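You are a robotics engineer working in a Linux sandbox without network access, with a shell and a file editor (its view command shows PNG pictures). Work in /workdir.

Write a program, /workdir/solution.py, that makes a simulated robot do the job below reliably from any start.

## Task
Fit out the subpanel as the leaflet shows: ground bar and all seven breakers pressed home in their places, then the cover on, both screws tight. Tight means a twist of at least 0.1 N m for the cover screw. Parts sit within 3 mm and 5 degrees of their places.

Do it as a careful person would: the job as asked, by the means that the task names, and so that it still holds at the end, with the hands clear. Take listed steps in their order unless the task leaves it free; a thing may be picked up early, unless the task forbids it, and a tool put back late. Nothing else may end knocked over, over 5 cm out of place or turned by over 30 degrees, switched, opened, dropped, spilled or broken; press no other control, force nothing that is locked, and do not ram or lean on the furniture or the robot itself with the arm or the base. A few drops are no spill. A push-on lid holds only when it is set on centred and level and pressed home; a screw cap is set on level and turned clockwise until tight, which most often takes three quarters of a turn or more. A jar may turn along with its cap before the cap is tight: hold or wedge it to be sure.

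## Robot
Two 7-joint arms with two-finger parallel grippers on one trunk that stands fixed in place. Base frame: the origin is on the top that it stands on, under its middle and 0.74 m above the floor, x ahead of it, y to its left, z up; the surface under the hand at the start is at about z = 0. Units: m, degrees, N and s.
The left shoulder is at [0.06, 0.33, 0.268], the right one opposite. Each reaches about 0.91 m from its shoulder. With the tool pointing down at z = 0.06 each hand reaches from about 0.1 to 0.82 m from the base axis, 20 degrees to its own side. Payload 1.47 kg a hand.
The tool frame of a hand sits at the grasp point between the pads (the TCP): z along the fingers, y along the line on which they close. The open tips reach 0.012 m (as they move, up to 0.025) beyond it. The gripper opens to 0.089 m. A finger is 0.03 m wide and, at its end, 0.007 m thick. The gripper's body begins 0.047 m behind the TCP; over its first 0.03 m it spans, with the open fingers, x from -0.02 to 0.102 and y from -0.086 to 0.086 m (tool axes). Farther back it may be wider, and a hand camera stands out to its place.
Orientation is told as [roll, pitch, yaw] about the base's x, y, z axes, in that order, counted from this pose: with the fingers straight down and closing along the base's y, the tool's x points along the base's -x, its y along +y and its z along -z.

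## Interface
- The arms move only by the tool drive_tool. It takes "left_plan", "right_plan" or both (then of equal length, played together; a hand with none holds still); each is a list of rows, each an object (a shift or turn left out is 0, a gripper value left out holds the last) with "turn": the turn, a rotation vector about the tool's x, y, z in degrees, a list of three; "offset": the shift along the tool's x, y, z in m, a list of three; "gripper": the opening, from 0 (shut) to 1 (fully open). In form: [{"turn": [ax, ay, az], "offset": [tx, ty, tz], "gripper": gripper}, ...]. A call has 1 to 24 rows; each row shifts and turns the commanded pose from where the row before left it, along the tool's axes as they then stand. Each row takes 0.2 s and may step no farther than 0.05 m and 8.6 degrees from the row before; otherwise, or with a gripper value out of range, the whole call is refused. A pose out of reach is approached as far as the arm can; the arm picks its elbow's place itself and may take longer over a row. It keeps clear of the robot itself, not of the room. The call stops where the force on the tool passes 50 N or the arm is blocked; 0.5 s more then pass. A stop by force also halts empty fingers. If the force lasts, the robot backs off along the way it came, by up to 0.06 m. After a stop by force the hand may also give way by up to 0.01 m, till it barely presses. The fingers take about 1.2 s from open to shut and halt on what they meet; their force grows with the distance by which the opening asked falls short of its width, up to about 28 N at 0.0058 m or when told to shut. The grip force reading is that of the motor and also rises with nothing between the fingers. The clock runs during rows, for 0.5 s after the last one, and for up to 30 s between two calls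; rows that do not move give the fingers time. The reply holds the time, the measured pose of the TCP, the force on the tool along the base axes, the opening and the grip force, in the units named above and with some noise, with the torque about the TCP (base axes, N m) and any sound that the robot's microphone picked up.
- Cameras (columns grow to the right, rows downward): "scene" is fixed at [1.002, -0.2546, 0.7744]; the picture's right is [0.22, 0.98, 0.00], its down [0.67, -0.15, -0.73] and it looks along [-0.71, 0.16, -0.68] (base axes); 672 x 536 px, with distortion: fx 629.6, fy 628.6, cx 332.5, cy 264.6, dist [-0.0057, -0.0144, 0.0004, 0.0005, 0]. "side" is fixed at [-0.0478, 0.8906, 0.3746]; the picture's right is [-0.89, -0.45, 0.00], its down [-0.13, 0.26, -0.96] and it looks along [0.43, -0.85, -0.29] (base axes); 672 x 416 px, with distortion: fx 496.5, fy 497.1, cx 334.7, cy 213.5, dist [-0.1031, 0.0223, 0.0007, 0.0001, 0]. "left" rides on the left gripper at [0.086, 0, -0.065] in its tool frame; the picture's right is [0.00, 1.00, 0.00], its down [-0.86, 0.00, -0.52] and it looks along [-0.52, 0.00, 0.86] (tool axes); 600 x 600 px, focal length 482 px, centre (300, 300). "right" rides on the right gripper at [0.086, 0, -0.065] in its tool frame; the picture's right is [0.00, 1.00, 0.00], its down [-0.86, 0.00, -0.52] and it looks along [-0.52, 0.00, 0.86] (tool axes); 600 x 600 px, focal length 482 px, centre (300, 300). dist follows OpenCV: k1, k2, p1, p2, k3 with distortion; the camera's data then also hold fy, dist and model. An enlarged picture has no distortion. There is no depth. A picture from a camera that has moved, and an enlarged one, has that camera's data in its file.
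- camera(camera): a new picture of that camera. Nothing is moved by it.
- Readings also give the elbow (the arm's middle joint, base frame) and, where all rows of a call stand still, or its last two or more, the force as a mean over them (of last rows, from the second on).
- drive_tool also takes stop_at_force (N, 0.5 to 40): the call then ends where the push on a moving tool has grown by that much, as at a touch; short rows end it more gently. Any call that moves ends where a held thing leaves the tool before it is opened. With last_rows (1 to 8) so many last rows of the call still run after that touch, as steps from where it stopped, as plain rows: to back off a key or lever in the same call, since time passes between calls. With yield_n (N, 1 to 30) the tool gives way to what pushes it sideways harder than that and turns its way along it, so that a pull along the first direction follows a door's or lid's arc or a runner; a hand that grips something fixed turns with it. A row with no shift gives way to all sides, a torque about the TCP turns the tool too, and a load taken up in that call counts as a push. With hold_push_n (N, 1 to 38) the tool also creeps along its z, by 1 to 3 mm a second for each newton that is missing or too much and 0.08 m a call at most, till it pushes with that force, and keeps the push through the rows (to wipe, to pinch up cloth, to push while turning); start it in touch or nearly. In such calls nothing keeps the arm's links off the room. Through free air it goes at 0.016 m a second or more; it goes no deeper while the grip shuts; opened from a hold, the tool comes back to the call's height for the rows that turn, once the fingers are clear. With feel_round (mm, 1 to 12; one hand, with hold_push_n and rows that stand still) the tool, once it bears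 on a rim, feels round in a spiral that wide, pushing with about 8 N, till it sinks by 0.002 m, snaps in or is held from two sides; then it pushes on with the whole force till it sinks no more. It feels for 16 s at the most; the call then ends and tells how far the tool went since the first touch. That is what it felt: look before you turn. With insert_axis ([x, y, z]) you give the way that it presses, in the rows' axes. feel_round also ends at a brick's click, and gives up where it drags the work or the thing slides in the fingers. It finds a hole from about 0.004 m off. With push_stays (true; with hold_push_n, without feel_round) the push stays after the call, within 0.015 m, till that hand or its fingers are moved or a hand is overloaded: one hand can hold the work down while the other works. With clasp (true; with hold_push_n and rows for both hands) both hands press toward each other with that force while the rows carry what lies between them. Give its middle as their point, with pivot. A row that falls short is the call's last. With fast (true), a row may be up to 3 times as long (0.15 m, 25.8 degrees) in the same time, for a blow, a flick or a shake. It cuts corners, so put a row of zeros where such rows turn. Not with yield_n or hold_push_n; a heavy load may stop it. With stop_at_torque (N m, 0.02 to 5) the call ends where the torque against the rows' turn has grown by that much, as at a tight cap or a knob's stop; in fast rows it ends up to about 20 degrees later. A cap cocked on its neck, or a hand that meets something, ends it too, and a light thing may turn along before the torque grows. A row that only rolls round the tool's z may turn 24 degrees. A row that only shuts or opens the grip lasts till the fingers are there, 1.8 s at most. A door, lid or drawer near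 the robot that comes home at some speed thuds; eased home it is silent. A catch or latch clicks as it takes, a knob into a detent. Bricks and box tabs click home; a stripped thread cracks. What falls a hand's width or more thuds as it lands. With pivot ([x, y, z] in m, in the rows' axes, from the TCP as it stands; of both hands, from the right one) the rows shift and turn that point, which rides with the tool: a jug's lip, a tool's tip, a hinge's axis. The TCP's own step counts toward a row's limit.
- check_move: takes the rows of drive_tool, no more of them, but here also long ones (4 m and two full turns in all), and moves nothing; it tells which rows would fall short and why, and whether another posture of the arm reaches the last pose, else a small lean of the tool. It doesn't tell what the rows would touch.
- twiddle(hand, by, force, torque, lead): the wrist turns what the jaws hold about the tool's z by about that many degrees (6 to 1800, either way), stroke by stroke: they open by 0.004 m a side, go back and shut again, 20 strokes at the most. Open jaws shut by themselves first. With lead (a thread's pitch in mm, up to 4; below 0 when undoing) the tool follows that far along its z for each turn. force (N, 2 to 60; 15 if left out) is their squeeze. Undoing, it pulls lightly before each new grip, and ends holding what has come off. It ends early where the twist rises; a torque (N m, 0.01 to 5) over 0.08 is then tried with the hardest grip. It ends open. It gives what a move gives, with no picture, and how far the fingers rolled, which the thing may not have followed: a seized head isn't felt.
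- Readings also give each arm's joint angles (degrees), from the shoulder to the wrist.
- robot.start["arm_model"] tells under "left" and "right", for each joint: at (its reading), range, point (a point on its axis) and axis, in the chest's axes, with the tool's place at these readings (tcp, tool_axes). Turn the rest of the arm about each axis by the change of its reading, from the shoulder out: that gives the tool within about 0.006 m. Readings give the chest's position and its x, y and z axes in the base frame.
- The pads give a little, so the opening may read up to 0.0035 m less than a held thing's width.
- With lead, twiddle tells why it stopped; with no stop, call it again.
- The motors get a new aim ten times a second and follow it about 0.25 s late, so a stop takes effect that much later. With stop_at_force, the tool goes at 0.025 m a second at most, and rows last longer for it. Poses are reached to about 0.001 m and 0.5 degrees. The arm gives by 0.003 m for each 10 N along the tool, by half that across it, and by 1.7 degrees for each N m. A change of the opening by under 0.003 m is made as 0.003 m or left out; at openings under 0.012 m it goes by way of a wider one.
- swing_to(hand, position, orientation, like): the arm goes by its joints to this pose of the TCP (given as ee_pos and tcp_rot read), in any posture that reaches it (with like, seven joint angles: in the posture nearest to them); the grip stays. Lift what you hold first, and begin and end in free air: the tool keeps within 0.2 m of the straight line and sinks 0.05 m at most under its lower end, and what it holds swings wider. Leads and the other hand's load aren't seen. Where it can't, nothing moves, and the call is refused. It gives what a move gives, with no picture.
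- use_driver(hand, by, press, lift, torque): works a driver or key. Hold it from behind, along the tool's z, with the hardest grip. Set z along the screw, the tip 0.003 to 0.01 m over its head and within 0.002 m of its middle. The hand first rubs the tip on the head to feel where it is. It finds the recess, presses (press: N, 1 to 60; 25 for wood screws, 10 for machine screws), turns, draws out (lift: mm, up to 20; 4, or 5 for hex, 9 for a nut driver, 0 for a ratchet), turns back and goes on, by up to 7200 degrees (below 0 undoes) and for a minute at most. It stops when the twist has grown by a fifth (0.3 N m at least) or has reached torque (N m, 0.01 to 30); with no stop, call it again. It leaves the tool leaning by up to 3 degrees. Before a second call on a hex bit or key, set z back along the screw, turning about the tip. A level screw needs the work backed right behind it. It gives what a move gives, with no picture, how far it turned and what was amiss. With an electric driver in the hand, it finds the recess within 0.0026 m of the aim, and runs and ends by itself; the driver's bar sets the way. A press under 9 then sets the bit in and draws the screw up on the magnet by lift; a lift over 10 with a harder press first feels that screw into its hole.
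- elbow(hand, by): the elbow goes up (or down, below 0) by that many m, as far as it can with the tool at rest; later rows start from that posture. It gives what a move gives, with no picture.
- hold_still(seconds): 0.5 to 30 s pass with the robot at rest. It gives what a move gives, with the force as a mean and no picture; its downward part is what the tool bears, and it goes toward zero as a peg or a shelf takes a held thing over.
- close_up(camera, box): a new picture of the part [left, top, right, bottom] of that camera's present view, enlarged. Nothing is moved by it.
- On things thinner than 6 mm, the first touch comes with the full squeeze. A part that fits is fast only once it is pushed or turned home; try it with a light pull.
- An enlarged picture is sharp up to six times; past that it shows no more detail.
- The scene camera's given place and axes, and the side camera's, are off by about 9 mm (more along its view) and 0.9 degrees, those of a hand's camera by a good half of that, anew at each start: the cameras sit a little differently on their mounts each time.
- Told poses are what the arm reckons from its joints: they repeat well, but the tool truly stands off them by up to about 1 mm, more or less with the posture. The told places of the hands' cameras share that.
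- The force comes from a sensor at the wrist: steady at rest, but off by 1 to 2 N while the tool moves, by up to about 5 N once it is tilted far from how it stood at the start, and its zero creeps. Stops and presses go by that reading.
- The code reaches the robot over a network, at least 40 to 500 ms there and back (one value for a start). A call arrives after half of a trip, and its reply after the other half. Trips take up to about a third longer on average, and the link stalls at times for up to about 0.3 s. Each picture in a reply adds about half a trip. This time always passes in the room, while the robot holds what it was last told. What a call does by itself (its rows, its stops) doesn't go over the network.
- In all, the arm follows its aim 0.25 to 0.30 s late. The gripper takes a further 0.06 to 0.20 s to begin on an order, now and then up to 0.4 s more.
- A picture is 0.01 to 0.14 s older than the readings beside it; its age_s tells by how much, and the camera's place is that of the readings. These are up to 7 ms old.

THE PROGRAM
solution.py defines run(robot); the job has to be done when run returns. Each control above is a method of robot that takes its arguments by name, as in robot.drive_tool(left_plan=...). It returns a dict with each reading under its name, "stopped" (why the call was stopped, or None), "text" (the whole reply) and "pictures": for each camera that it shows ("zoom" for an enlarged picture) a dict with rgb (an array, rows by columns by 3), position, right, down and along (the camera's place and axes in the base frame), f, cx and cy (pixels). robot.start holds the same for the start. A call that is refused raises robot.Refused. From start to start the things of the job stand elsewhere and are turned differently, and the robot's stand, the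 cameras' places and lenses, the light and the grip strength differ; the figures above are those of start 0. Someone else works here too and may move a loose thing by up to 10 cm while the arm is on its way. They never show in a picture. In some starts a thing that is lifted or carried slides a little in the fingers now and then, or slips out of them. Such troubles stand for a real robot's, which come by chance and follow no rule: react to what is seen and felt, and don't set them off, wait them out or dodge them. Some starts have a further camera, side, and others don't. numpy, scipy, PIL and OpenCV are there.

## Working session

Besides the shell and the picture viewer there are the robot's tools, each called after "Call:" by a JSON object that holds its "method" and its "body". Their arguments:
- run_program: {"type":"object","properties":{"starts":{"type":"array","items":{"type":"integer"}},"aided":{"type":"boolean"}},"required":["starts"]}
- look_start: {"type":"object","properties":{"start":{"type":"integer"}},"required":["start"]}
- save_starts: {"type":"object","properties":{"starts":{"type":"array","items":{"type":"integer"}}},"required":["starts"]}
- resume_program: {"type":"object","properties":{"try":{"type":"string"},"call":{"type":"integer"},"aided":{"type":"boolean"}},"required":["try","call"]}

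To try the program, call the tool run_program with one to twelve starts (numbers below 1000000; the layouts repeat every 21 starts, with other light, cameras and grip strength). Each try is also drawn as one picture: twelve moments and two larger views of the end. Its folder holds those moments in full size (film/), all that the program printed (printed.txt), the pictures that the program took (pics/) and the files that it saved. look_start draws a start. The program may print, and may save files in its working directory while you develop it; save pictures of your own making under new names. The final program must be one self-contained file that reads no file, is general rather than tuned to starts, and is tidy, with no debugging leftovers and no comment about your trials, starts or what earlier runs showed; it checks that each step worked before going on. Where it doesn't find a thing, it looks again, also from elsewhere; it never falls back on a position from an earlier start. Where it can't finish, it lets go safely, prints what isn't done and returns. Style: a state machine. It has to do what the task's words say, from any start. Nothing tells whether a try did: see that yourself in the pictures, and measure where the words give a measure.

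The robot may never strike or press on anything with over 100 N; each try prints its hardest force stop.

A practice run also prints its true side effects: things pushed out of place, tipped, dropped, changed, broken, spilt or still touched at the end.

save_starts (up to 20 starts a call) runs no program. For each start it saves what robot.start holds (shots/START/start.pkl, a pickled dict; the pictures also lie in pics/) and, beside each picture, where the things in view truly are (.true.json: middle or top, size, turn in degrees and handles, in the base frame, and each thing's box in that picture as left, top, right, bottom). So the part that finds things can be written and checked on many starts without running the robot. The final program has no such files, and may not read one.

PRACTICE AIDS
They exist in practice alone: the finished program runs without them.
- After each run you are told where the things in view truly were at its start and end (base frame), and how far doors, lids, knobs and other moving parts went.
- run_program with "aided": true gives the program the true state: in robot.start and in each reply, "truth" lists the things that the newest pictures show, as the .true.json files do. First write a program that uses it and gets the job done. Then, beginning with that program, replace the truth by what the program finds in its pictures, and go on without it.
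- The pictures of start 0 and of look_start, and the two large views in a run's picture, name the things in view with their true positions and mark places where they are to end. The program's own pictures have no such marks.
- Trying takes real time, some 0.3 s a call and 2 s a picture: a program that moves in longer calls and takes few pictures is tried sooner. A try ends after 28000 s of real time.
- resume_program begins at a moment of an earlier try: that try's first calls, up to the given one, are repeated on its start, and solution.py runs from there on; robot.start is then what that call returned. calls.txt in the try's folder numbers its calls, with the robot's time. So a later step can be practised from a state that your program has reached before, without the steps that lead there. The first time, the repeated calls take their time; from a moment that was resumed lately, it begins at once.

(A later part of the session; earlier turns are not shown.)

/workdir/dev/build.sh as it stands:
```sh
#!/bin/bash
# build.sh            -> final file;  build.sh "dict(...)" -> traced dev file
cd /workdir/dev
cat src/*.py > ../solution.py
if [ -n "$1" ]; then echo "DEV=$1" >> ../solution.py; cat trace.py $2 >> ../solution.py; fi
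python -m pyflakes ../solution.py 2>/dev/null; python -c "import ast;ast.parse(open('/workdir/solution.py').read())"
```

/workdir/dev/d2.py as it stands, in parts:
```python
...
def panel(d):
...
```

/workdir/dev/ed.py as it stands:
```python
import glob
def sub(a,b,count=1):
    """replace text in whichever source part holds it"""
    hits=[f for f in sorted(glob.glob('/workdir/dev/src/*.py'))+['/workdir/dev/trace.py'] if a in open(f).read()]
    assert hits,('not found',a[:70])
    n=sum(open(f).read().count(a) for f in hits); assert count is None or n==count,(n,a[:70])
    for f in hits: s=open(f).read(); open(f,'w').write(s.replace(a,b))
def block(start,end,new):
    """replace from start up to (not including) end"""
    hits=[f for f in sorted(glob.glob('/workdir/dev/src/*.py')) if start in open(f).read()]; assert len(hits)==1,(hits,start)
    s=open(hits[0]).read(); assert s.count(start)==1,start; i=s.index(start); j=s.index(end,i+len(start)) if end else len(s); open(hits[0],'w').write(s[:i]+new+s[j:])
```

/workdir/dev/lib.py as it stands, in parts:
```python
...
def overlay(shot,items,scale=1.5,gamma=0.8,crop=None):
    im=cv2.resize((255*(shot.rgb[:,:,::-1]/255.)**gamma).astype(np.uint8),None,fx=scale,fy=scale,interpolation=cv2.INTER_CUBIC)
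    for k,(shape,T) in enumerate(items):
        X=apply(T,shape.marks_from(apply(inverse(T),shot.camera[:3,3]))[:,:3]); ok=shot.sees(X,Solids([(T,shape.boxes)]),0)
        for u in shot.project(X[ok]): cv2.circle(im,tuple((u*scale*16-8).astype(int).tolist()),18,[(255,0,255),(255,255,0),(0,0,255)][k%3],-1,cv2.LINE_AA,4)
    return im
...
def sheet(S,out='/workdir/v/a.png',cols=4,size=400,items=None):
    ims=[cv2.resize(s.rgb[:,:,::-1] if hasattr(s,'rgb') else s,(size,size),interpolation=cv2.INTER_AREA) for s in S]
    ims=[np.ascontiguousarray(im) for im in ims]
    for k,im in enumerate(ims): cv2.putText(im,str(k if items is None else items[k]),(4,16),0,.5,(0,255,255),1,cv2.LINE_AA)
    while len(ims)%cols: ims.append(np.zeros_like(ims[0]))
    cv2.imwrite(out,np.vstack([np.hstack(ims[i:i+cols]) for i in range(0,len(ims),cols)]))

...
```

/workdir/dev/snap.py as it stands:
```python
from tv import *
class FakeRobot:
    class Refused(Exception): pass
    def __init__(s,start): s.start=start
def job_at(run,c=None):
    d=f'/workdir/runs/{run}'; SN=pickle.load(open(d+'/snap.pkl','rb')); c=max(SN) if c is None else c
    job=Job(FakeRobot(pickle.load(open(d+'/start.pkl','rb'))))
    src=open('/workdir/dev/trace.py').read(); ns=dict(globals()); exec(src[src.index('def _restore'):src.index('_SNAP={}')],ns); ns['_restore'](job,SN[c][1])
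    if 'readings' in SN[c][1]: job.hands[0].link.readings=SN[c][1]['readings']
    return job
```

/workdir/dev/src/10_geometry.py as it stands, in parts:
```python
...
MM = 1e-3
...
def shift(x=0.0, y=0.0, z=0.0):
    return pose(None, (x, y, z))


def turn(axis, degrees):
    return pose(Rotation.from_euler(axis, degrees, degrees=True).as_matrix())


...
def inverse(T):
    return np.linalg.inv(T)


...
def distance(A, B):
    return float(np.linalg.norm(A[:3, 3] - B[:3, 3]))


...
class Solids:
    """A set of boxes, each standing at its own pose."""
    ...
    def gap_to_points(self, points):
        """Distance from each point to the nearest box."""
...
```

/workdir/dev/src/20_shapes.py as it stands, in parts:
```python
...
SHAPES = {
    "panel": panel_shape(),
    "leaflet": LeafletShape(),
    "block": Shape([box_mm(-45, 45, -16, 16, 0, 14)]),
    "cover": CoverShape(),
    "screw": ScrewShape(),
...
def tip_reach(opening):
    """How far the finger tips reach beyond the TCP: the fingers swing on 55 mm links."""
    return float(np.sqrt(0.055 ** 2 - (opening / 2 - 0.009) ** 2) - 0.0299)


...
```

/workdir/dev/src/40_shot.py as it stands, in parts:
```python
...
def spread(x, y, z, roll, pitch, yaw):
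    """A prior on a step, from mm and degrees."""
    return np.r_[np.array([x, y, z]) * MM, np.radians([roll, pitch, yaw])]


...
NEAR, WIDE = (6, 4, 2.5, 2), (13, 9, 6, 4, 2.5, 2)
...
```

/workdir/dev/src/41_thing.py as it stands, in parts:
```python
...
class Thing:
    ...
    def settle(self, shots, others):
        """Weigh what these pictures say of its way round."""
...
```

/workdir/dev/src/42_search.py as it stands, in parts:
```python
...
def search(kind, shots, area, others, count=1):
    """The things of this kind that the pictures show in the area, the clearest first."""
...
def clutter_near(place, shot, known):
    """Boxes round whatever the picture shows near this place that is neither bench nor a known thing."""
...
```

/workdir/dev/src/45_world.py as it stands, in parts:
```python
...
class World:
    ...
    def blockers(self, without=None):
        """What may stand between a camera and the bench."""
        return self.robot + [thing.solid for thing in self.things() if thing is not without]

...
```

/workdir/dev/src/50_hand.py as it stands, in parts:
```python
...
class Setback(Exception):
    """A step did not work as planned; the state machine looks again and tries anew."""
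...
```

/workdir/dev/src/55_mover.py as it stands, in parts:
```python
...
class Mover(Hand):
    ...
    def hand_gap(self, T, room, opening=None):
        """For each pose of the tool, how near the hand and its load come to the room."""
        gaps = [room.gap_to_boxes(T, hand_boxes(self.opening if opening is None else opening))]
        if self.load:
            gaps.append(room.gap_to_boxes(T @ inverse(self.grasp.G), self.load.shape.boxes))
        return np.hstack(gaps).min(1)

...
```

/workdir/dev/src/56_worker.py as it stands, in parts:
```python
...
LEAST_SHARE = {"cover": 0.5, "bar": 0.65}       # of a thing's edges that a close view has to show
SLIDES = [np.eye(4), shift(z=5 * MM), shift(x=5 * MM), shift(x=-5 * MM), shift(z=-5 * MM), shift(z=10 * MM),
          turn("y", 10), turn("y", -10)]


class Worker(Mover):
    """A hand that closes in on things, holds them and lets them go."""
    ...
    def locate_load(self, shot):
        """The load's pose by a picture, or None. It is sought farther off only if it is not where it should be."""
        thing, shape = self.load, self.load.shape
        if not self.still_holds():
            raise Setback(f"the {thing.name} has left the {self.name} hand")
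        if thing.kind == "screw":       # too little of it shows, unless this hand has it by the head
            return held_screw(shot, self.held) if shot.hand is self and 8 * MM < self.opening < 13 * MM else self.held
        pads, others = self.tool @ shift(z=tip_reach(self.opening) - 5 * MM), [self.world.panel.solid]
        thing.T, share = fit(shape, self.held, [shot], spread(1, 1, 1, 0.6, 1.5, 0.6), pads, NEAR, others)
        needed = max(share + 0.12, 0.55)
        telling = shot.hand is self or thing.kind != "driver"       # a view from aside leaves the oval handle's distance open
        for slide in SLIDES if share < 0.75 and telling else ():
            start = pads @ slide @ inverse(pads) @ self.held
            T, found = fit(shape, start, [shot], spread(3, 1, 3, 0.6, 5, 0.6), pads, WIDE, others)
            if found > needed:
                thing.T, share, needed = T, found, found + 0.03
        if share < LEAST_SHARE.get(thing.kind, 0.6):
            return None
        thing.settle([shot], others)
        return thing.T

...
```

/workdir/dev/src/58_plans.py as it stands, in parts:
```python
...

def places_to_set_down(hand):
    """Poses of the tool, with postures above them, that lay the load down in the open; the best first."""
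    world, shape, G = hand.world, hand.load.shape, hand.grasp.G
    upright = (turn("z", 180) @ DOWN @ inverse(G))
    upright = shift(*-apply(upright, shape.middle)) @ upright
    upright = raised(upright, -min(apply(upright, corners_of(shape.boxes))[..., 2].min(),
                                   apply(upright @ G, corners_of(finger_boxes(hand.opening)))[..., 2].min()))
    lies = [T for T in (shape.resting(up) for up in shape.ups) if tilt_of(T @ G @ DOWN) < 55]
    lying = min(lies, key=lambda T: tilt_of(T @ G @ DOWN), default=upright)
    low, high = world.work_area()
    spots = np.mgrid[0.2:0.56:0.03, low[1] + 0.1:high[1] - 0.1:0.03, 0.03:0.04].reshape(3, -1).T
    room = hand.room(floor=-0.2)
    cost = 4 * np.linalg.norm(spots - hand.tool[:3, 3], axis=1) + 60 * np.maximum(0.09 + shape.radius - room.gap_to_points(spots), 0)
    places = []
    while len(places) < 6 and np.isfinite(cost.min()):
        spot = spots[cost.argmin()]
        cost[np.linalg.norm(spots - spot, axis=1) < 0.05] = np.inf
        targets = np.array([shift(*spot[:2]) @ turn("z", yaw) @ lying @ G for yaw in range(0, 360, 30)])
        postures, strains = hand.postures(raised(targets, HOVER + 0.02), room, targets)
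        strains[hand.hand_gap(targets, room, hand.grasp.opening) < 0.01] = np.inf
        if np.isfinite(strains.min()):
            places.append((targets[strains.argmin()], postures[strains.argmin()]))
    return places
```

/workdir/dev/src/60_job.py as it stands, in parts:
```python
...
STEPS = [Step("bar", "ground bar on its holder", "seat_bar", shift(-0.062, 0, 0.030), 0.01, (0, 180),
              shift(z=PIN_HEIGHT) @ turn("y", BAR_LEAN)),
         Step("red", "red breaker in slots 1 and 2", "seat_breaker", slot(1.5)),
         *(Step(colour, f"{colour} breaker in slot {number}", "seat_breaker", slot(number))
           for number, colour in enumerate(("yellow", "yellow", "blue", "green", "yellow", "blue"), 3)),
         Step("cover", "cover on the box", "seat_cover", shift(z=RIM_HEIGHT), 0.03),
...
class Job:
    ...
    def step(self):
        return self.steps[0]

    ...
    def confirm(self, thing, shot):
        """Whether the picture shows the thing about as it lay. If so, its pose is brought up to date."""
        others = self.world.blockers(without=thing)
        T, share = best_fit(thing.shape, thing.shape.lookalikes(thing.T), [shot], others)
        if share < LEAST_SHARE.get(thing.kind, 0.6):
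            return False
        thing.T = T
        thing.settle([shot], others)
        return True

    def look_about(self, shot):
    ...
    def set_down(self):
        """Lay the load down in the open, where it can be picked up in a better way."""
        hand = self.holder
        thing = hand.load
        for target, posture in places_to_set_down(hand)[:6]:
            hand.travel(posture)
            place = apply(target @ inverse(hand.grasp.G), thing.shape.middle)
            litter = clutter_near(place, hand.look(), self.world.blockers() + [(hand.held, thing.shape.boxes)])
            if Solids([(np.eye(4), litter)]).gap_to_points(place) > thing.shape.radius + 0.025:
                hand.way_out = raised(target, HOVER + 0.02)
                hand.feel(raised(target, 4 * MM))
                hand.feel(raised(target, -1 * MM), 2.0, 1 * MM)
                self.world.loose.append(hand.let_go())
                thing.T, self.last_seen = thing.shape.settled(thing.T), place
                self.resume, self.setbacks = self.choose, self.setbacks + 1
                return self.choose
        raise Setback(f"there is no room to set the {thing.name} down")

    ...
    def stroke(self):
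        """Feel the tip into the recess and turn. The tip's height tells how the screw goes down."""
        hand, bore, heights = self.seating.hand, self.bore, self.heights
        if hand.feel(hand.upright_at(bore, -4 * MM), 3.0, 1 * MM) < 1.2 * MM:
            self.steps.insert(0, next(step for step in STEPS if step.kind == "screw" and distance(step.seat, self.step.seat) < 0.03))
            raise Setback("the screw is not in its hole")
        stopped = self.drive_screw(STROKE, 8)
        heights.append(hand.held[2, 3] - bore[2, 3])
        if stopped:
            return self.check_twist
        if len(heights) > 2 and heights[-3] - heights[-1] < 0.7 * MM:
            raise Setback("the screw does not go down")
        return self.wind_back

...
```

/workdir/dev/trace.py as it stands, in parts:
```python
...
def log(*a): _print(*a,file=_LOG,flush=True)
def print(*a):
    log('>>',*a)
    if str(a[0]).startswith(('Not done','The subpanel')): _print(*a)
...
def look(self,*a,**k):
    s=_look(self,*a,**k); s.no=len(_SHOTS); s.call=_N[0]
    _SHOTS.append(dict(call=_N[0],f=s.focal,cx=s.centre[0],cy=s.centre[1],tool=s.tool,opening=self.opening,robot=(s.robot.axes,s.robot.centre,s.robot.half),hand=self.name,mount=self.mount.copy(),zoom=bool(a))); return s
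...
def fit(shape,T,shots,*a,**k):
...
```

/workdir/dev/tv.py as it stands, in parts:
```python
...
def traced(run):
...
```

```bash
cd /workdir/dev; cat > f1.py <<'E'
from snap import *
import re
def cases():
    for f in sorted(glob.glob('/workdir/runs/04[2-6]_*/log.txt')):
        L=open(f).read().split('\n'); run=f.split('/')[-2]; st=None
        for i,l in enumerate(L):
            m=re.match(r'(\w+) call (\d+) t',l)
            if m: st=int(m.group(2))
            if 'locate_load UNSEEN' in l:
                m=re.match(r'\s+fit locate_load (\w+) pic(\d+)',L[i-1])
                if m: yield run,st,m.group(1),int(m.group(2))
if __name__=='__main__':
  ims=[];labs=[]
  for run,st,kind,c in cases():
    try: job=job_at(run,st)
    except Exception as e: print(run,st,'nosnap',e); continue
    get,S,F=traced(run); s,fs=get(c); T0=fs[0][2]; h=job.holder
    if h is None: continue
    tool=s.tool if s.hand.name==h.name else T0@h.grasp.G
    pads=tool@shift(z=tip_reach(h.holding_at)-5*MM); shape=SHAPES[kind]; others=[job.world.panel.solid]; R=[]; t=time.time()
    for a,x,z in itertools.product((0,5,-5,11,-11,18,-18),(0,-6,6),(0,5,-5,10)):
        T,sh=fit(shape,pads@shift(x*MM,0,z*MM)@turn('y',a)@inverse(pads)@T0,[s],spread(3,1,3,1.5,5,0.6),pads,WIDE,others); R.append((sh,a,x,z,T))
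    R.sort(key=lambda r:-r[0]); D=inverse(pads)@R[0][4]@inverse(T0)@pads
    print(run,c,kind,'own' if s.hand.name==h.name else 'aside',[(round(r[0],2),)+r[1:4] for r in R[:4]],(D[:3,3]*1000).round(1),Rotation.from_matrix(D[:3,:3]).as_rotvec(degrees=True).round(1),f'{time.time()-t:.1f}s',flush=True)
    ims.append(overlay(s,[(shape,R[0][4])],900/s.size[0],0.6)); labs.append(f'{run[4:]}:{c} {R[0][0]:.2f}')
  sheet(ims[:24],cols=6,size=330,items=labs[:24])
E
python f1.py
```

```text
Traceback (most recent call last):
  File "/workdir/dev/f1.py", line 20, in <module>
    pads=tool@shift(z=tip_reach(h.holding_at)-5*MM); shape=SHAPES[kind]; others=[job.world.panel.solid]; R=[]; t=time.time()
                                                                                                                 ^^^^
NameError: name 'time' is not defined. Did you forget to import 'time'?
```

View /workdir/v/a.png

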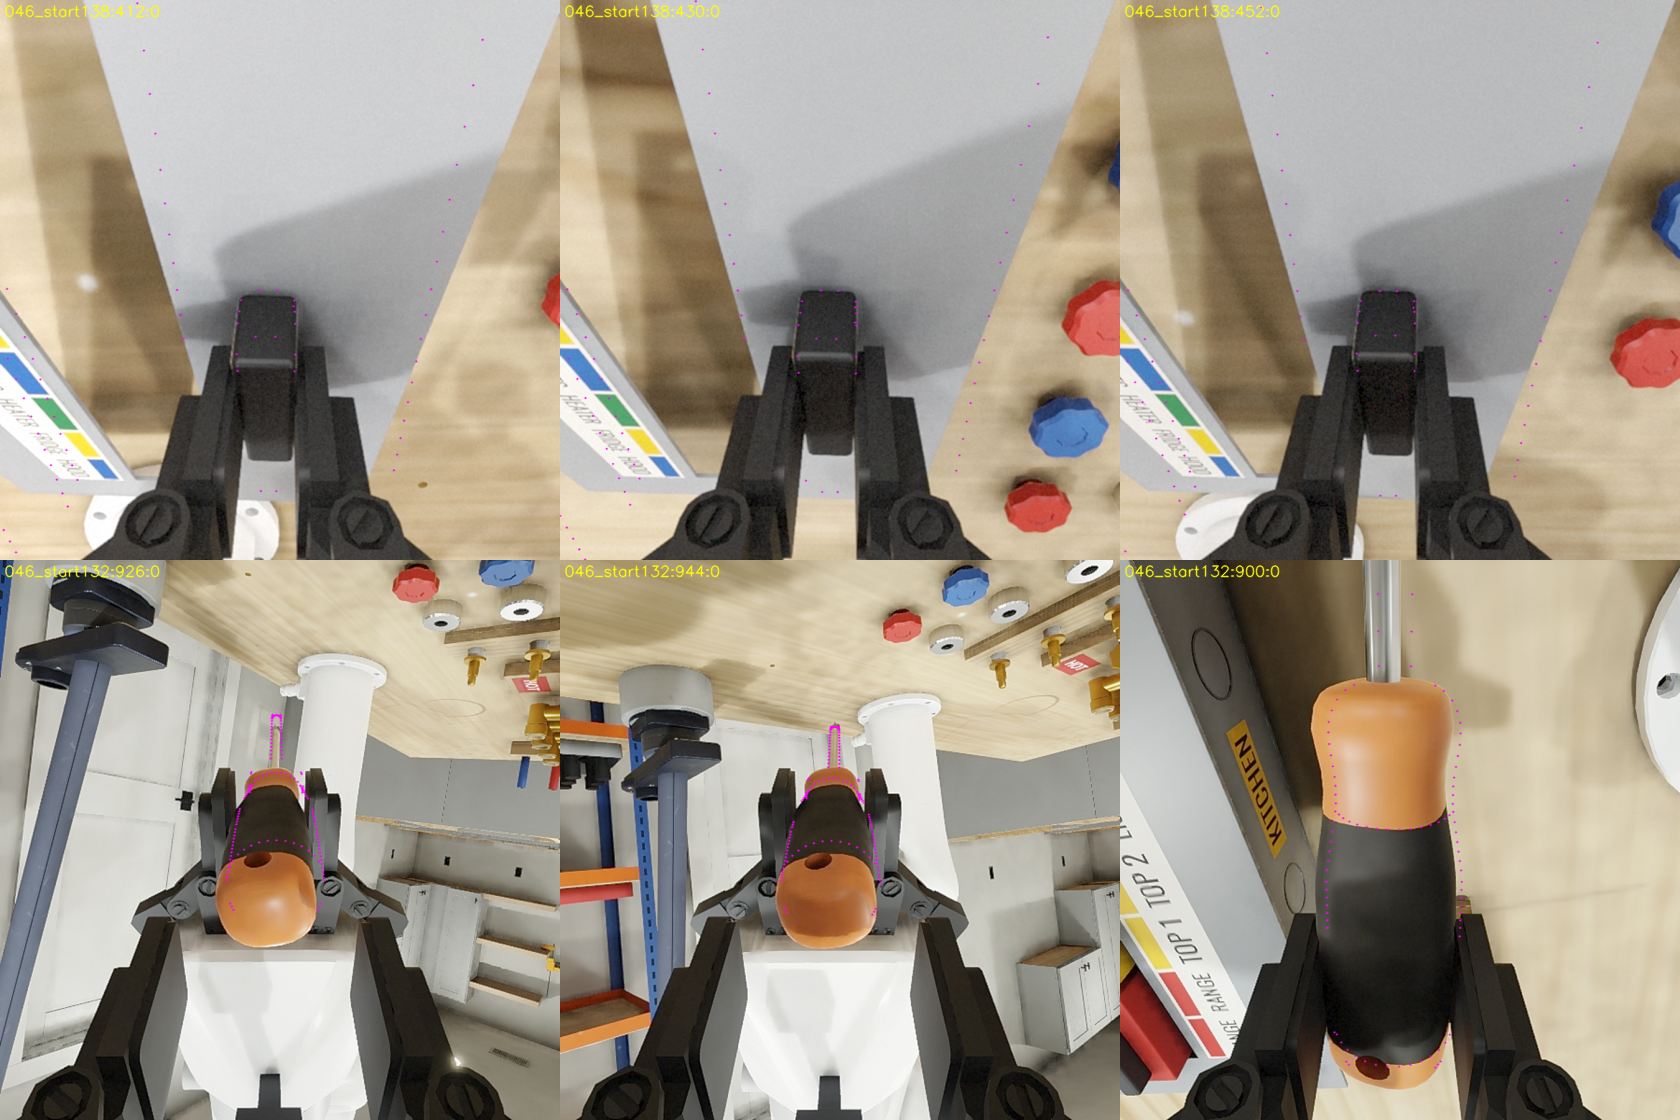

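```bash
cd /workdir/dev; sed -i 's/^import re/import re,time/' f1.py; python f1.py
```

```text
042_start84 739 driver aside [(0.65, 0, 0, 5), (0.65, 0, -6, 10), (0.65, 5, -6, 5), (0.65, -5, 0, 5)] [-2.3  0.6  4. ] [ 0.3 -0.  -0.9] 3.4s
042_start84 987 driver own [(0.68, 0, 6, -5), (0.65, 5, -6, 0), (0.65, 0, 6, 0), (0.63, 0, -6, 0)] [ 7.6  0.7 -6.9] [-0.6  2.  -0.2] 3.0s
042_start88 724 driver own [(0.76, 11, 6, 0), (0.68, 5, -6, 5), (0.67, 5, 0, 5), (0.63, 11, -6, 10)] [3.5 0.4 0.8] [0.4 6.9 0.1] 2.5s
042_start88 1070 driver own [(0.76, 5, -6, 5), (0.64, 5, 0, 0), (0.63, 11, -6, 0), (0.62, 0, 0, 0)] [-8.1 -0.9  4. ] [1.9 5.5 0.5] 2.6s
042_start88 1084 driver own [(0.66, 5, -6, 0), (0.59, 0, -6, 5), (0.59, 5, 6, 0), (0.58, 0, 0, 5)] [-5.1 -0.2  2.5] [1.4 4.2 0.3] 2.6s
042_start88 1097 driver own [(0.69, 5, -6, 10), (0.65, 11, 6, -5), (0.64, 5, -6, 0), (0.63, 0, 6, 0)] [-7.4  2.2  8.9] [-0.1  5.2  0.1] 2.3s
042_start88 1114 driver own [(0.69, 5, 6, -5), (0.69, 18, 6, -5), (0.66, 5, 0, 5), (0.64, 5, 6, 0)] [ 7.  -0.6 -4.6] [-0.5  5.5 -0.1] 2.6s
044_start114 373 yellow own [(0.91, 0, 6, 10), (0.91, 5, 6, 10), (0.91, 18, 6, 10), (0.9, 11, 6, 10)] [ 9.2 -0.   9.6] [-0.5  9.1 -0.1] 2.1s
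044_start114 782 driver aside [(0.76, 0, 6, 5), (0.76, 5, 6, 0), (0.76, 5, 6, -5), (0.76, -5, 0, -5)] [ 4.5 -0.5  0.4] [-0.8  2.4 -1.1] 3.0s
044_start121 784 driver own [(0.62, -5, 0, -5), (0.61, 0, 6, -5), (0.61, -18, 0, 0), (0.6, 5, 0, -5)] [ 0.4 -0.4 -1.4] [ 0.4 -0.1  0.3] 3.0s
046_start128 1030 driver own [(0.8, 5, 0, 0), (0.8, 5, -6, 5), (0.78, 5, 0, 5), (0.78, 5, -6, 10)] [1.4 0.1 1. ] [-0.   4.4 -0. ] 2.8s
046_start132 926 driver aside [(0.78, 0, 6, 0), (0.78, -5, 6, 0), (0.77, -5, 0, 0), (0.76, 0, 0, 0)] [ 5.  -2.6 -0.8] [-1.3 -1.2 -0.4] 3.0s
046_start132 944 driver aside [(0.76, 5, 0, 0), (0.75, -5, 0, -5), (0.75, 5, 6, -5), (0.74, 0, 6, 0)] [ 4.3 -2.3 -1.1] [-1.2 -0.3 -0.5] 3.0s
046_start132 961 driver aside [(0.73, 5, 6, -5), (0.72, -5, 6, 0), (0.72, 0, 6, 0), (0.72, 0, 6, -5)] [ 4.1 -2.8 -1. ] [-1.4  0.6 -0.6] 3.0s
046_start132 981 driver aside [(0.77, 0, 0, -5), (0.77, 0, 6, -5), (0.77, 5, 0, -5), (0.77, -5, 6, -5)] [ 3.8 -2.2 -0.9] [-1.4  1.6 -0.8] 2.9s
046_start132 1000 driver aside [(0.82, 0, 0, 0), (0.82, 0, 0, -5), (0.82, 0, 6, 0), (0.82, 0, 6, -5)] [ 4.  -2.5 -1. ] [-1.7  2.3 -0.8] 3.2s
046_start132 1019 driver aside [(0.81, 5, 0, -5), (0.8, 0, 0, -5), (0.8, 5, 0, 0), (0.79, 0, 6, 0)] [ 4.1 -2.4 -0.3] [-1.6  3.3 -0.9] 3.3s
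046_start132 1254 driver own [(0.51, -11, 6, 5), (0.46, -18, 6, 10), (0.45, -5, 6, -5), (0.44, 0, 0, 0)] [ 9.8 -2.1  2.6] [ -1.6 -12.6  -0. ] 3.1s
046_start132 1304 driver aside [(0.78, 0, 0, -5), (0.78, 0, -6, 0), (0.77, 5, 0, 0), (0.77, 0, -6, -5)] [-3.8 -2.  -5.5] [-1.1 -0.3 -0.1] 2.9s
046_start132 1349 driver aside [(0.72, 0, 0, 5), (0.71, 0, 0, 0), (0.7, 0, 6, 5), (0.68, 0, 6, 0)] [-0.7  1.8  4.3] [-0.4  1.3  0.5] 3.0s
046_start132 1493 driver aside [(0.79, 0, 0, 0), (0.78, 0, 6, 0), (0.78, 5, 0, 0), (0.78, 5, 6, 0)] [2.4 3.6 0.3] [ 0.1 -0.8  1. ] 2.8s
046_start138 412 cover own [(0.73, 18, 6, 5), (0.7, 18, -6, 5), (0.7, 18, -6, 10), (0.68, 18, 6, 0)] [2.7 0.3 1.5] [-1.1 17.6 -0.2] 2.6s
046_start138 430 cover own [(0.69, 18, -6, 10), (0.68, 18, 0, 5), (0.68, 18, 0, 10), (0.68, 18, -6, 5)] [0.1 0.1 4.5] [-1.2 17.2 -0. ] 2.5s
046_start138 452 cover own [(0.68, 18, 0, 5), (0.68, 18, 0, 10), (0.68, 18, -6, 10), (0.66, 18, 6, 5)] [0.2 0.1 4.4] [-1.4 17.6 -0. ] 2.5s
046_start138 469 cover own [(0.49, 18, 0, 10), (0.48, 18, 6, 10), (0.47, 18, 0, 5), (0.47, 18, 6, 5)] [2.7 1.5 8.2] [ 0.1 17.5 -0.6] 2.5s
```

```bash
cd /workdir; for n in 128 130 132 135 138 143 144 146; do echo "== $n"; sed -n '/far screw in its hole/,$p' runs/046_start$n/log.txt | grep "drive_screw\|^>>\|  sound" | python -c "
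import sys,re
o=[]
for l in sys.stdin:
    if l.startswith('>>'): o.append('<'+l[3:].replace('Setback: ','').strip()[:28]+'>\n   ')
    elif 'sound' in l[:12]: o.append('S'+re.sub(r'\s+',' ',l.split('tool')[1]).strip())
    else:
        m=re.search(r'drive_screw (\w+) h \[([^\]]*)\]',l); x,y,z=map(float,m.group(2).split()); o.append(f'{z:.1f}'+('!' if m.group(1)=='True' else '')+f'({x:.0f},{y:.0f})')
print('   '+' '.join(o))
"; done
```

```text
== 128
   <Done: far screw in its hole.>
    S[ 1.2 0.2 186.9] r[-179.9 -0.6 180. ] 5.8(-0,2) 5.0(-1,1) 4.1(-1,1) 3.1(-0,1) 2.3(-1,2) 1.6(0,2) 0.5(-0,2) -0.2(0,2) -0.1!(1,0) -0.4!(0,1) <Done: near screw tight.>
    S[ 1.2 1.2 185. ] r[-179.6 -0.4 180. ] 5.7(2,0) 5.1(1,0) 4.2(-1,2) 3.3(-1,2) 5.6(-1,1) <the screw does not go down.>
    S[ 1.3 1.4 187.4] r[-179.6 -0.4 180. ] 2.4(1,0) 1.4(1,0) 0.7!(0,0) 0.6!(1,0) <Done: far screw tight.>
    <there is no room to set the >
    <Done: screwdriver back in it>
    <The subpanel is fitted out.>
   
== 130
   <Done: far screw in its hole.>
    S[ 0.8 0.3 188.5] r[ 179.8 -0.4 -180. ] 5.5(-0,-1) 4.2(-0,0) 3.3(1,1) 2.5(-1,1) 1.5(-2,0) 0.7(-3,-0) -0.3(-1,1) -0.9!(-3,-2) -0.8!(-3,-2) <Done: near screw tight.>
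    S[ -2.6 1.4 186.4] r[-179.9 0.9 180. ] 6.4(0,1) 5.4(0,1) 11.6(2,-2) <the screw does not go down.>
    S[ -4.6 0. 190.4] r[179.6 1.4 180. ] 4.1(0,-0) 6.4(1,-2) 2.4(1,0) 1.6(1,0) 3.0(0,0) <the screw does not go down.>
    S[ -6.1 -0.4 192.4] r[179.4 1.8 180. ] 4.5!(1,-2) 4.5!(1,-1) <the screw is tight, but it d>
    S[ -4.8 -0.5 194.9] r[179.4 1.4 180. ] 0.9!(1,0) 0.8!(2,0) <Done: far screw tight.>
    <Done: screwdriver back in it>
    <The subpanel is fitted out.>
   
== 132
   <Done: far screw in its hole.>
    <there is no room to set the >
    <there is no room to set the >
    <there is no room to set the >
    <there is no room to set the >
    <there is no room to set the >
    <there is no room to set the >
    <there is no room to set the >
    S[ 0.5 0.1 186.8] r[-179.6 0.4 -180. ] 5.9(3,1) 8.0(4,1) 4.2(3,-1) 6.3(1,0) 5.8(1,0) <the screw does not go down.>
    S[ 14.3 -1.8 185.7] r[ 179.7 -4.4 -180. ] 1.9(0,0) 1.0(1,1) 0.3(1,-0) -1.3(8,-2) -0.1!(1,0) -0.1!(1,-0) <Done: near screw tight.>
    <there is no room to set the >
    S[ -3.1 -1.8 186.9] r[180. 1.2 180. ] 9.3(2,-2) 5.1(1,-3) 7.4(2,-2) 6.7(2,-2) <the screw does not go down.>
    S[ 7.3 1.1 186.8] r[-179.1 -2.3 -180. ] 3.0(3,-2) 1.7(1,-2) 0.7(2,-2) -0.2!(2,-2) -0.2!(2,-2) <Done: far screw tight.>
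    <Done: screwdriver back in it>
    <The subpanel is fitted out.>
   
== 135
   <Done: far screw in its hole.>
    <the left arm finds no free w>
    <the left arm finds no free w>
    S[ 0.6 -1.2 185.1] r[-179.9 0.2 -0. ] 6.1(2,-0) 5.2(4,0) 4.1(3,0) 3.1(3,0) 2.3(1,-0) 1.4(1,0) 0.5(2,0) -0.5(2,0) 2.1(3,2) <the screw does not go down.>
    S[ 10.7 0.6 183.3] r[179.6 3.5 -0. ] 0.7!(0,2) 0.7!(0,2) <Done: near screw tight.>
    S[ 9. -0.6 183.5] r[180. 2.8 -0. ] 6.0(3,-1) 5.1(3,-1) 4.3(2,-1) 3.3(2,-1) 2.4(1,-0) 1.5(2,-1) 0.9(1,-1) -0.4(1,-1) -0.5!(0,-1) -0.5!(1,-1) <Done: far screw tight.>
    <Done: screwdriver back in it>
    <The subpanel is fitted out.>
   
== 138
   <Done: far screw in its hole.>
    S[ 1. -0.1 184.1] r[ 180. -0.2 -180. ] 5.8(2,1) 4.9(1,0) 8.7(2,1) <the screw does not go down.>
    S[ 6.1 3.7 188.2] r[-178.8 -1.8 180. ] 3.8(-0,-0) 3.1(-0,1) 1.9(-0,0) 3.7(-0,-1) <the screw does not go down.>
    S[ 3.7 1.7 189.9] r[-179.5 -0.9 -180. ] 0.7!(-0,0) 0.9!(-0,0) <Done: near screw tight.>
    S[ 3.9 1.5 189.1] r[-179.6 -0.9 -180. ] 5.9(1,-1) 6.4(-1,-1) 5.6(-1,-0) <the screw does not go down.>
    S[ 3.2 2.1 190.2] r[-179.4 -0.7 -180. ] 7.5(1,-0) 6.8(-0,-0) 5.7(2,-0) 4.6(1,-0) 6.8(1,1) <the screw does not go down.>
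    S[ 8.1 5.6 192.4] r[-178.2 -2.2 180. ] 0.8!(3,-0) 0.9!(3,-0) <Done: far screw tight.>
    <Done: screwdriver back in it>
    <The subpanel is fitted out.>
   
== 143
   <Done: far screw in its hole.>
    S[ -1.7 -0.3 188.4] r[179.9 -0.2 -0. ] 5.8(2,2) 4.6(2,3) 3.7(1,1) 2.6(0,2) 1.5(2,1) 0.4(3,2) -0.7(2,2) -2.0(3,2) -2.3!(2,1) -2.0!(2,2) <the screw is tight, but it d>
    S[ 3.9 -0. 184.9] r[180. 1.4 -0. ] 0.6!(2,1) 0.4!(2,1) <Done: near screw tight.>
    S[ 3.3 -2.3 184. ] r[-179.2 1. -0. ] 5.9(2,-2) 4.3(2,-1) 3.1(1,-0) 1.8(0,-0) 0.7(-0,0) 3.0(0,-1) <the screw does not go down.>
    S[ 6.1 0.7 181.8] r[179.7 2.2 -0. ] 1.3(2,-0) -0.0(1,0) -0.3!(2,-1) -0.5!(2,-1) <Done: far screw tight.>
    <Done: screwdriver back in it>
    <The subpanel is fitted out.>
   
== 144
   <Done: far screw in its hole.>
    S[ 1.4 -0.1 185.9] r[-180. -0.3 -180. ] 6.1(-1,1) 5.1(-0,1) 4.5(-1,1) 3.4(-1,1) 2.7(-1,1) 1.9(-0,1) 0.7(0,2) -0.2!(-1,0) -0.1!(-1,2) <Done: near screw tight.>
    S[ -2.7 0.1 184. ] r[-179.9 1.3 -180. ] 5.8(1,0) 5.0(0,0) 4.2(0,1) 3.3(-1,1) 2.2(1,0) 1.4(2,0) 0.6(0,1) -0.2!(-0,1) -0.1!(0,1) <Done: far screw tight.>
    <Done: screwdriver back in it>
    <The subpanel is fitted out.>
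   
== 146
   <Done: far screw in its hole.>
    S[ -0.4 0.7 186.6] r[179.7 0.2 0. ] 6.3(-0,0) 5.5(2,1) 4.8(1,1) 3.6(0,2) 2.8(0,1) 1.9(2,1) 1.0(1,1) 0.1(-0,1) -0.1!(1,1) -0.1!(1,1) <Done: near screw tight.>
    S[ -1.7 0.9 184. ] r[179.7 -0.4 0. ] 6.1(2,-1) 4.4(4,-2) 2.7(3,0) 1.5(2,2) 0.4(-1,2) -1.1(1,1) -2.4(-1,1) -3.4(-1,2) -3.9!(1,0) -3.9!(1,-0) <the screw is tight, but it d>
    S[ 2.6 0.2 179.3] r[-180. 0.5 0. ] 0.8!(-0,0) 1.0!(0,0) <Done: far screw tight.>
    <Done: screwdriver back in it>
    <The subpanel is fitted out.>
   
```

```bash
cd /workdir/dev; cat > e24.py <<'E'
from ed import *
sub('''          turn("y", 10), turn("y", -10)]
''','''          turn("y", 10), turn("y", -10)]
SLIPS = [shift(x * MM, 0, z * MM) @ turn("y", angle)
         for angle in (0, 5, -5, 11, -11, 18, -18, 27, -27) for x in (0, -6, 6) for z in (0, 5, -5, 10)]
''')
block('''        needed = max(share + 0.12, 0.55)
''','''        thing.settle([shot], others)
        return thing.T
''','''        least = LEAST_SHARE.get(thing.kind, 0.6)
        telling = shot.hand is self or thing.kind != "driver"       # a view from aside leaves the oval handle's distance open
        for slides, good_enough, needed in ((SLIDES * telling, 0.75, max(share + 0.12, 0.55)), (SLIPS, least, least + 0.03)):
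            for slide in slides if share < good_enough else ():
                start = pads @ slide @ inverse(pads) @ self.held
                T, found = fit(shape, start, [shot], spread(3, 1, 3, 1, 5, 0.6), pads, WIDE, others)
                if found > needed:
                    thing.T, share, needed = T, found, found + 0.03
        if share < least:
            return None
''')
sub('''            litter = clutter_near(place, hand.look(), self.world.blockers() + [(hand.held, thing.shape.boxes)])
            if Solids([(np.eye(4), litter)]).gap_to_points(place) > thing.shape.radius + 0.025:
''','''            known = self.world.blockers() + [(hand.held, thing.shape.boxes + [[-0.015], [0.015]])]
            litter = Solids([(np.eye(4), clutter_near(place, hand.look(), known))])
            if hand.hand_gap(target[None], litter, hand.grasp.opening)[0] > 0.02:
''')
sub('''            self.steps.insert(0, next(step for step in STEPS if step.kind == "screw" and distance(step.seat, self.step.seat) < 0.03))
            raise Setback("the screw is not in its hole")
''','''            if not heights:
                self.steps.insert(0, next(step for step in STEPS if step.kind == "screw" and distance(step.seat, self.step.seat) < 0.03))
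            raise Setback("the screwdriver does not meet the screw")
''')
sub("places_to_set_down(hand)[:6]","places_to_set_down(hand)")
E
python e24.py; sed -n 60,157p src/10_geometry.py
```

```text
def distance(A, B):
    return float(np.linalg.norm(A[:3, 3] - B[:3, 3]))


def tilt_of(T):
    """Degrees between a pose's z axis and the vertical."""
    return float(np.degrees(np.arccos(np.clip(T[2, 2], -1, 1))))


def between(A, B, share):
    spin = Rotation.from_matrix(A[:3, :3].T @ B[:3, :3]).as_rotvec()
    return pose(A[:3, :3] @ Rotation.from_rotvec(spin * share).as_matrix(),
                A[:3, 3] + share * (B[:3, 3] - A[:3, 3]))


DOWN = np.diag([-1.0, 1.0, -1.0, 1.0])     # the tool pointing down at zero roll, pitch and yaw
CORNERS = np.array(list(itertools.product((0, 1), repeat=3)))


def box_mm(x0, x1, y0, y1, z0, z1):
    return np.array([[x0, y0, z0], [x1, y1, z1]], float) * MM


def corners_of(boxes):
    """The eight corners of each box, given as [low, high]."""
    boxes = np.asarray(boxes)
    return boxes[..., :1, :] + CORNERS * (boxes[..., 1:, :] - boxes[..., :1, :])


class Solids:
    """A set of boxes, each standing at its own pose."""

    def __init__(self, items=()):
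        items = [(T, box) for T, boxes in items for box in boxes]
        self.axes = np.array([T[:3, :3] for T, _ in items]).reshape(-1, 3, 3)
        self.centre = np.array([apply(T, box.mean(0)) for T, box in items]).reshape(-1, 3)
        self.half = np.array([(box[1] - box[0]) / 2 for _, box in items]).reshape(-1, 3)

    def gap_to_points(self, points):
        """Distance from each point to the nearest box."""
        if not len(self.half):
            return np.full(points.shape[:-1], np.inf)
        flat = points.reshape(-1, 3)
        local = flat @ self.axes - np.einsum("mi,mij->mj", self.centre, self.axes)[:, None]
        outside = np.maximum(np.abs(local) - self.half[:, None], 0)
        return np.sqrt((outside ** 2).sum(-1).min(0)).reshape(points.shape[:-1])

    def gap_to_boxes(self, poses, boxes, enough=0.04):
        """Least gap, by separating axes, between these solids and `boxes` at each of `poses`."""
        gaps = np.full((len(poses), len(boxes)), enough)
        if not len(self.half):
            return gaps
        half = (boxes[:, 1] - boxes[:, 0]) / 2
        centre = np.einsum("nij,kj->nki", poses[:, :3, :3], boxes.mean(1)) + poses[:, None, :3, 3]
        local = centre.reshape(-1, 3) @ self.axes - np.einsum("mi,mij->mj", self.centre, self.axes)[:, None]
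        rough = np.linalg.norm(np.maximum(np.abs(local) - self.half[:, None], 0), axis=-1)
        m, n, k = np.nonzero(rough.reshape(-1, *gaps.shape) < np.linalg.norm(half, axis=1) + enough)
        if not len(m):
            return gaps
        t = local.reshape(len(self.half), *gaps.shape, 3)[m, n, k]
        R = self.axes[m].transpose(0, 2, 1) @ poses[n, :3, :3]
        size, a, b = np.abs(R), self.half[m], half[k]
        best = np.maximum((np.abs(t) - a - np.einsum("pij,pj->pi", size, b)).max(1),
                          (np.abs(np.einsum("pi,pij->pj", t, R)) - b - np.einsum("pi,pij->pj", a, size)).max(1))
        for i, j in itertools.product(range(3), repeat=2):
            i1, i2, j1, j2 = (i + 1) % 3, (i + 2) % 3, (j + 1) % 3, (j + 2) % 3
            apart = (np.abs(t[:, i2] * R[:, i1, j] - t[:, i1] * R[:, i2, j])
                     - a[:, i1] * size[:, i2, j] - a[:, i2] * size[:, i1, j]
                     - b[:, j1] * size[:, i, j2] - b[:, j2] * size[:, i, j1])
            length = np.hypot(R[:, i1, j], R[:, i2, j])
            best = np.maximum(best, np.where(length > 0.05, apart / np.maximum(length, 0.05), -1.0))
        np.minimum.at(gaps, (n, k), best)
        return gaps

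    def first_hit(self, eye, rays):
        """How many lengths of each ray lie between the eye and the first box (infinite if there is none)."""
        nearest = np.full(rays.shape[:-1], np.inf)
        for axes, centre, half in zip(self.axes, self.centre, self.half):
            start, ray = (eye - centre) @ axes, rays @ axes + 1e-12
            a, b = (-half - start) / ray, (half - start) / ray
            enter, leave = np.minimum(a, b).max(-1), np.maximum(a, b).min(-1)
            nearest = np.where((enter < leave) & (leave > 0), np.minimum(enter, nearest), nearest)
        return nearest

    def hide(self, points, eye, slack=0.0003):
        """Which of the points a box hides from the eye."""
        if not len(self.half):
            return np.zeros(len(points), bool)
        offset = np.einsum("mi,mij->mj", self.centre, self.axes)[:, None]
        start = points @ self.axes - offset
        ray = (eye - points) @ self.axes
        ray[np.abs(ray) < 1e-9] = 1e-9
        half = np.maximum(self.half[:, None] - slack, 1e-5)
        a, b = (-half - start) / ray, (half - start) / ray
        enter, leave = np.minimum(a, b).max(-1), np.maximum(a, b).min(-1)
        return ((enter < leave) & (leave > 0) & (enter < 1)).any(0)
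```

```bash
cd /workdir/dev; sed -n 1,58p src/10_geometry.py; ./build.sh; awk 'length>120' ../solution.py | wc -l; awk 'length>130' ../solution.py | wc -l;  awk 'length>140' ../solution.py | wc -l; which black ruff pycodestyle flake8 yapf autopep8; python -c "import pyflakes; print('pyflakes ok')"
```

```text
import contextlib
import functools
import itertools
from typing import NamedTuple

import cv2
import numpy as np
from scipy.sparse.csgraph import dijkstra
from scipy.spatial.transform import Rotation

MM = 1e-3


# ------------------------------------------------------------------------------------------------
# Poses and boxes. A pose is a 4 x 4 matrix; most helpers also take stacks of them.
# ------------------------------------------------------------------------------------------------

def pose(rotation=None, position=(0, 0, 0)):
    T = np.eye(4)
    if rotation is not None:
        T[:3, :3] = rotation
    T[:3, 3] = position
    return T


def shift(x=0.0, y=0.0, z=0.0):
    return pose(None, (x, y, z))


def turn(axis, degrees):
    return pose(Rotation.from_euler(axis, degrees, degrees=True).as_matrix())


def nudge(step):
    """The pose of a small step: three shifts, then a rotation vector in radians."""
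    return pose(Rotation.from_rotvec(step[3:]).as_matrix(), step[:3])


def inverse(T):
    return np.linalg.inv(T)


def apply(T, points):
    return np.asarray(points) @ T[:3, :3].T + T[:3, 3]


def raised(T, height):
    return shift(z=height) @ T


def heading(vector):
    return float(np.degrees(np.arctan2(vector[1], vector[0])))


def angle_between(A, B):
    cosine = (np.trace(A[:3, :3].T @ B[:3, :3]) - 1) / 2
    return float(np.degrees(np.arccos(np.clip(cosine, -1, 1))))

57
11
1which: no black in (/usr/local/sbin:/usr/local/bin:/usr/sbin:/usr/bin:/sbin:/bin)
which: no ruff in (/usr/local/sbin:/usr/local/bin:/usr/sbin:/usr/bin:/sbin:/bin)
which: no pycodestyle in (/usr/local/sbin:/usr/local/bin:/usr/sbin:/usr/bin:/sbin:/bin)
which: no flake8 in (/usr/local/sbin:/usr/local/bin:/usr/sbin:/usr/bin:/sbin:/bin)
which: no yapf in (/usr/local/sbin:/usr/local/bin:/usr/sbin:/usr/bin:/sbin:/bin)
which: no autopep8 in (/usr/local/sbin:/usr/local/bin:/usr/sbin:/usr/bin:/sbin:/bin)
Traceback (most recent call last):
  File "<string>", line 1, in <module>
    import pyflakes; print('pyflakes ok')
    ^^^^^^^^^^^^^^^
ModuleNotFoundError: No module named 'pyflakes'
```

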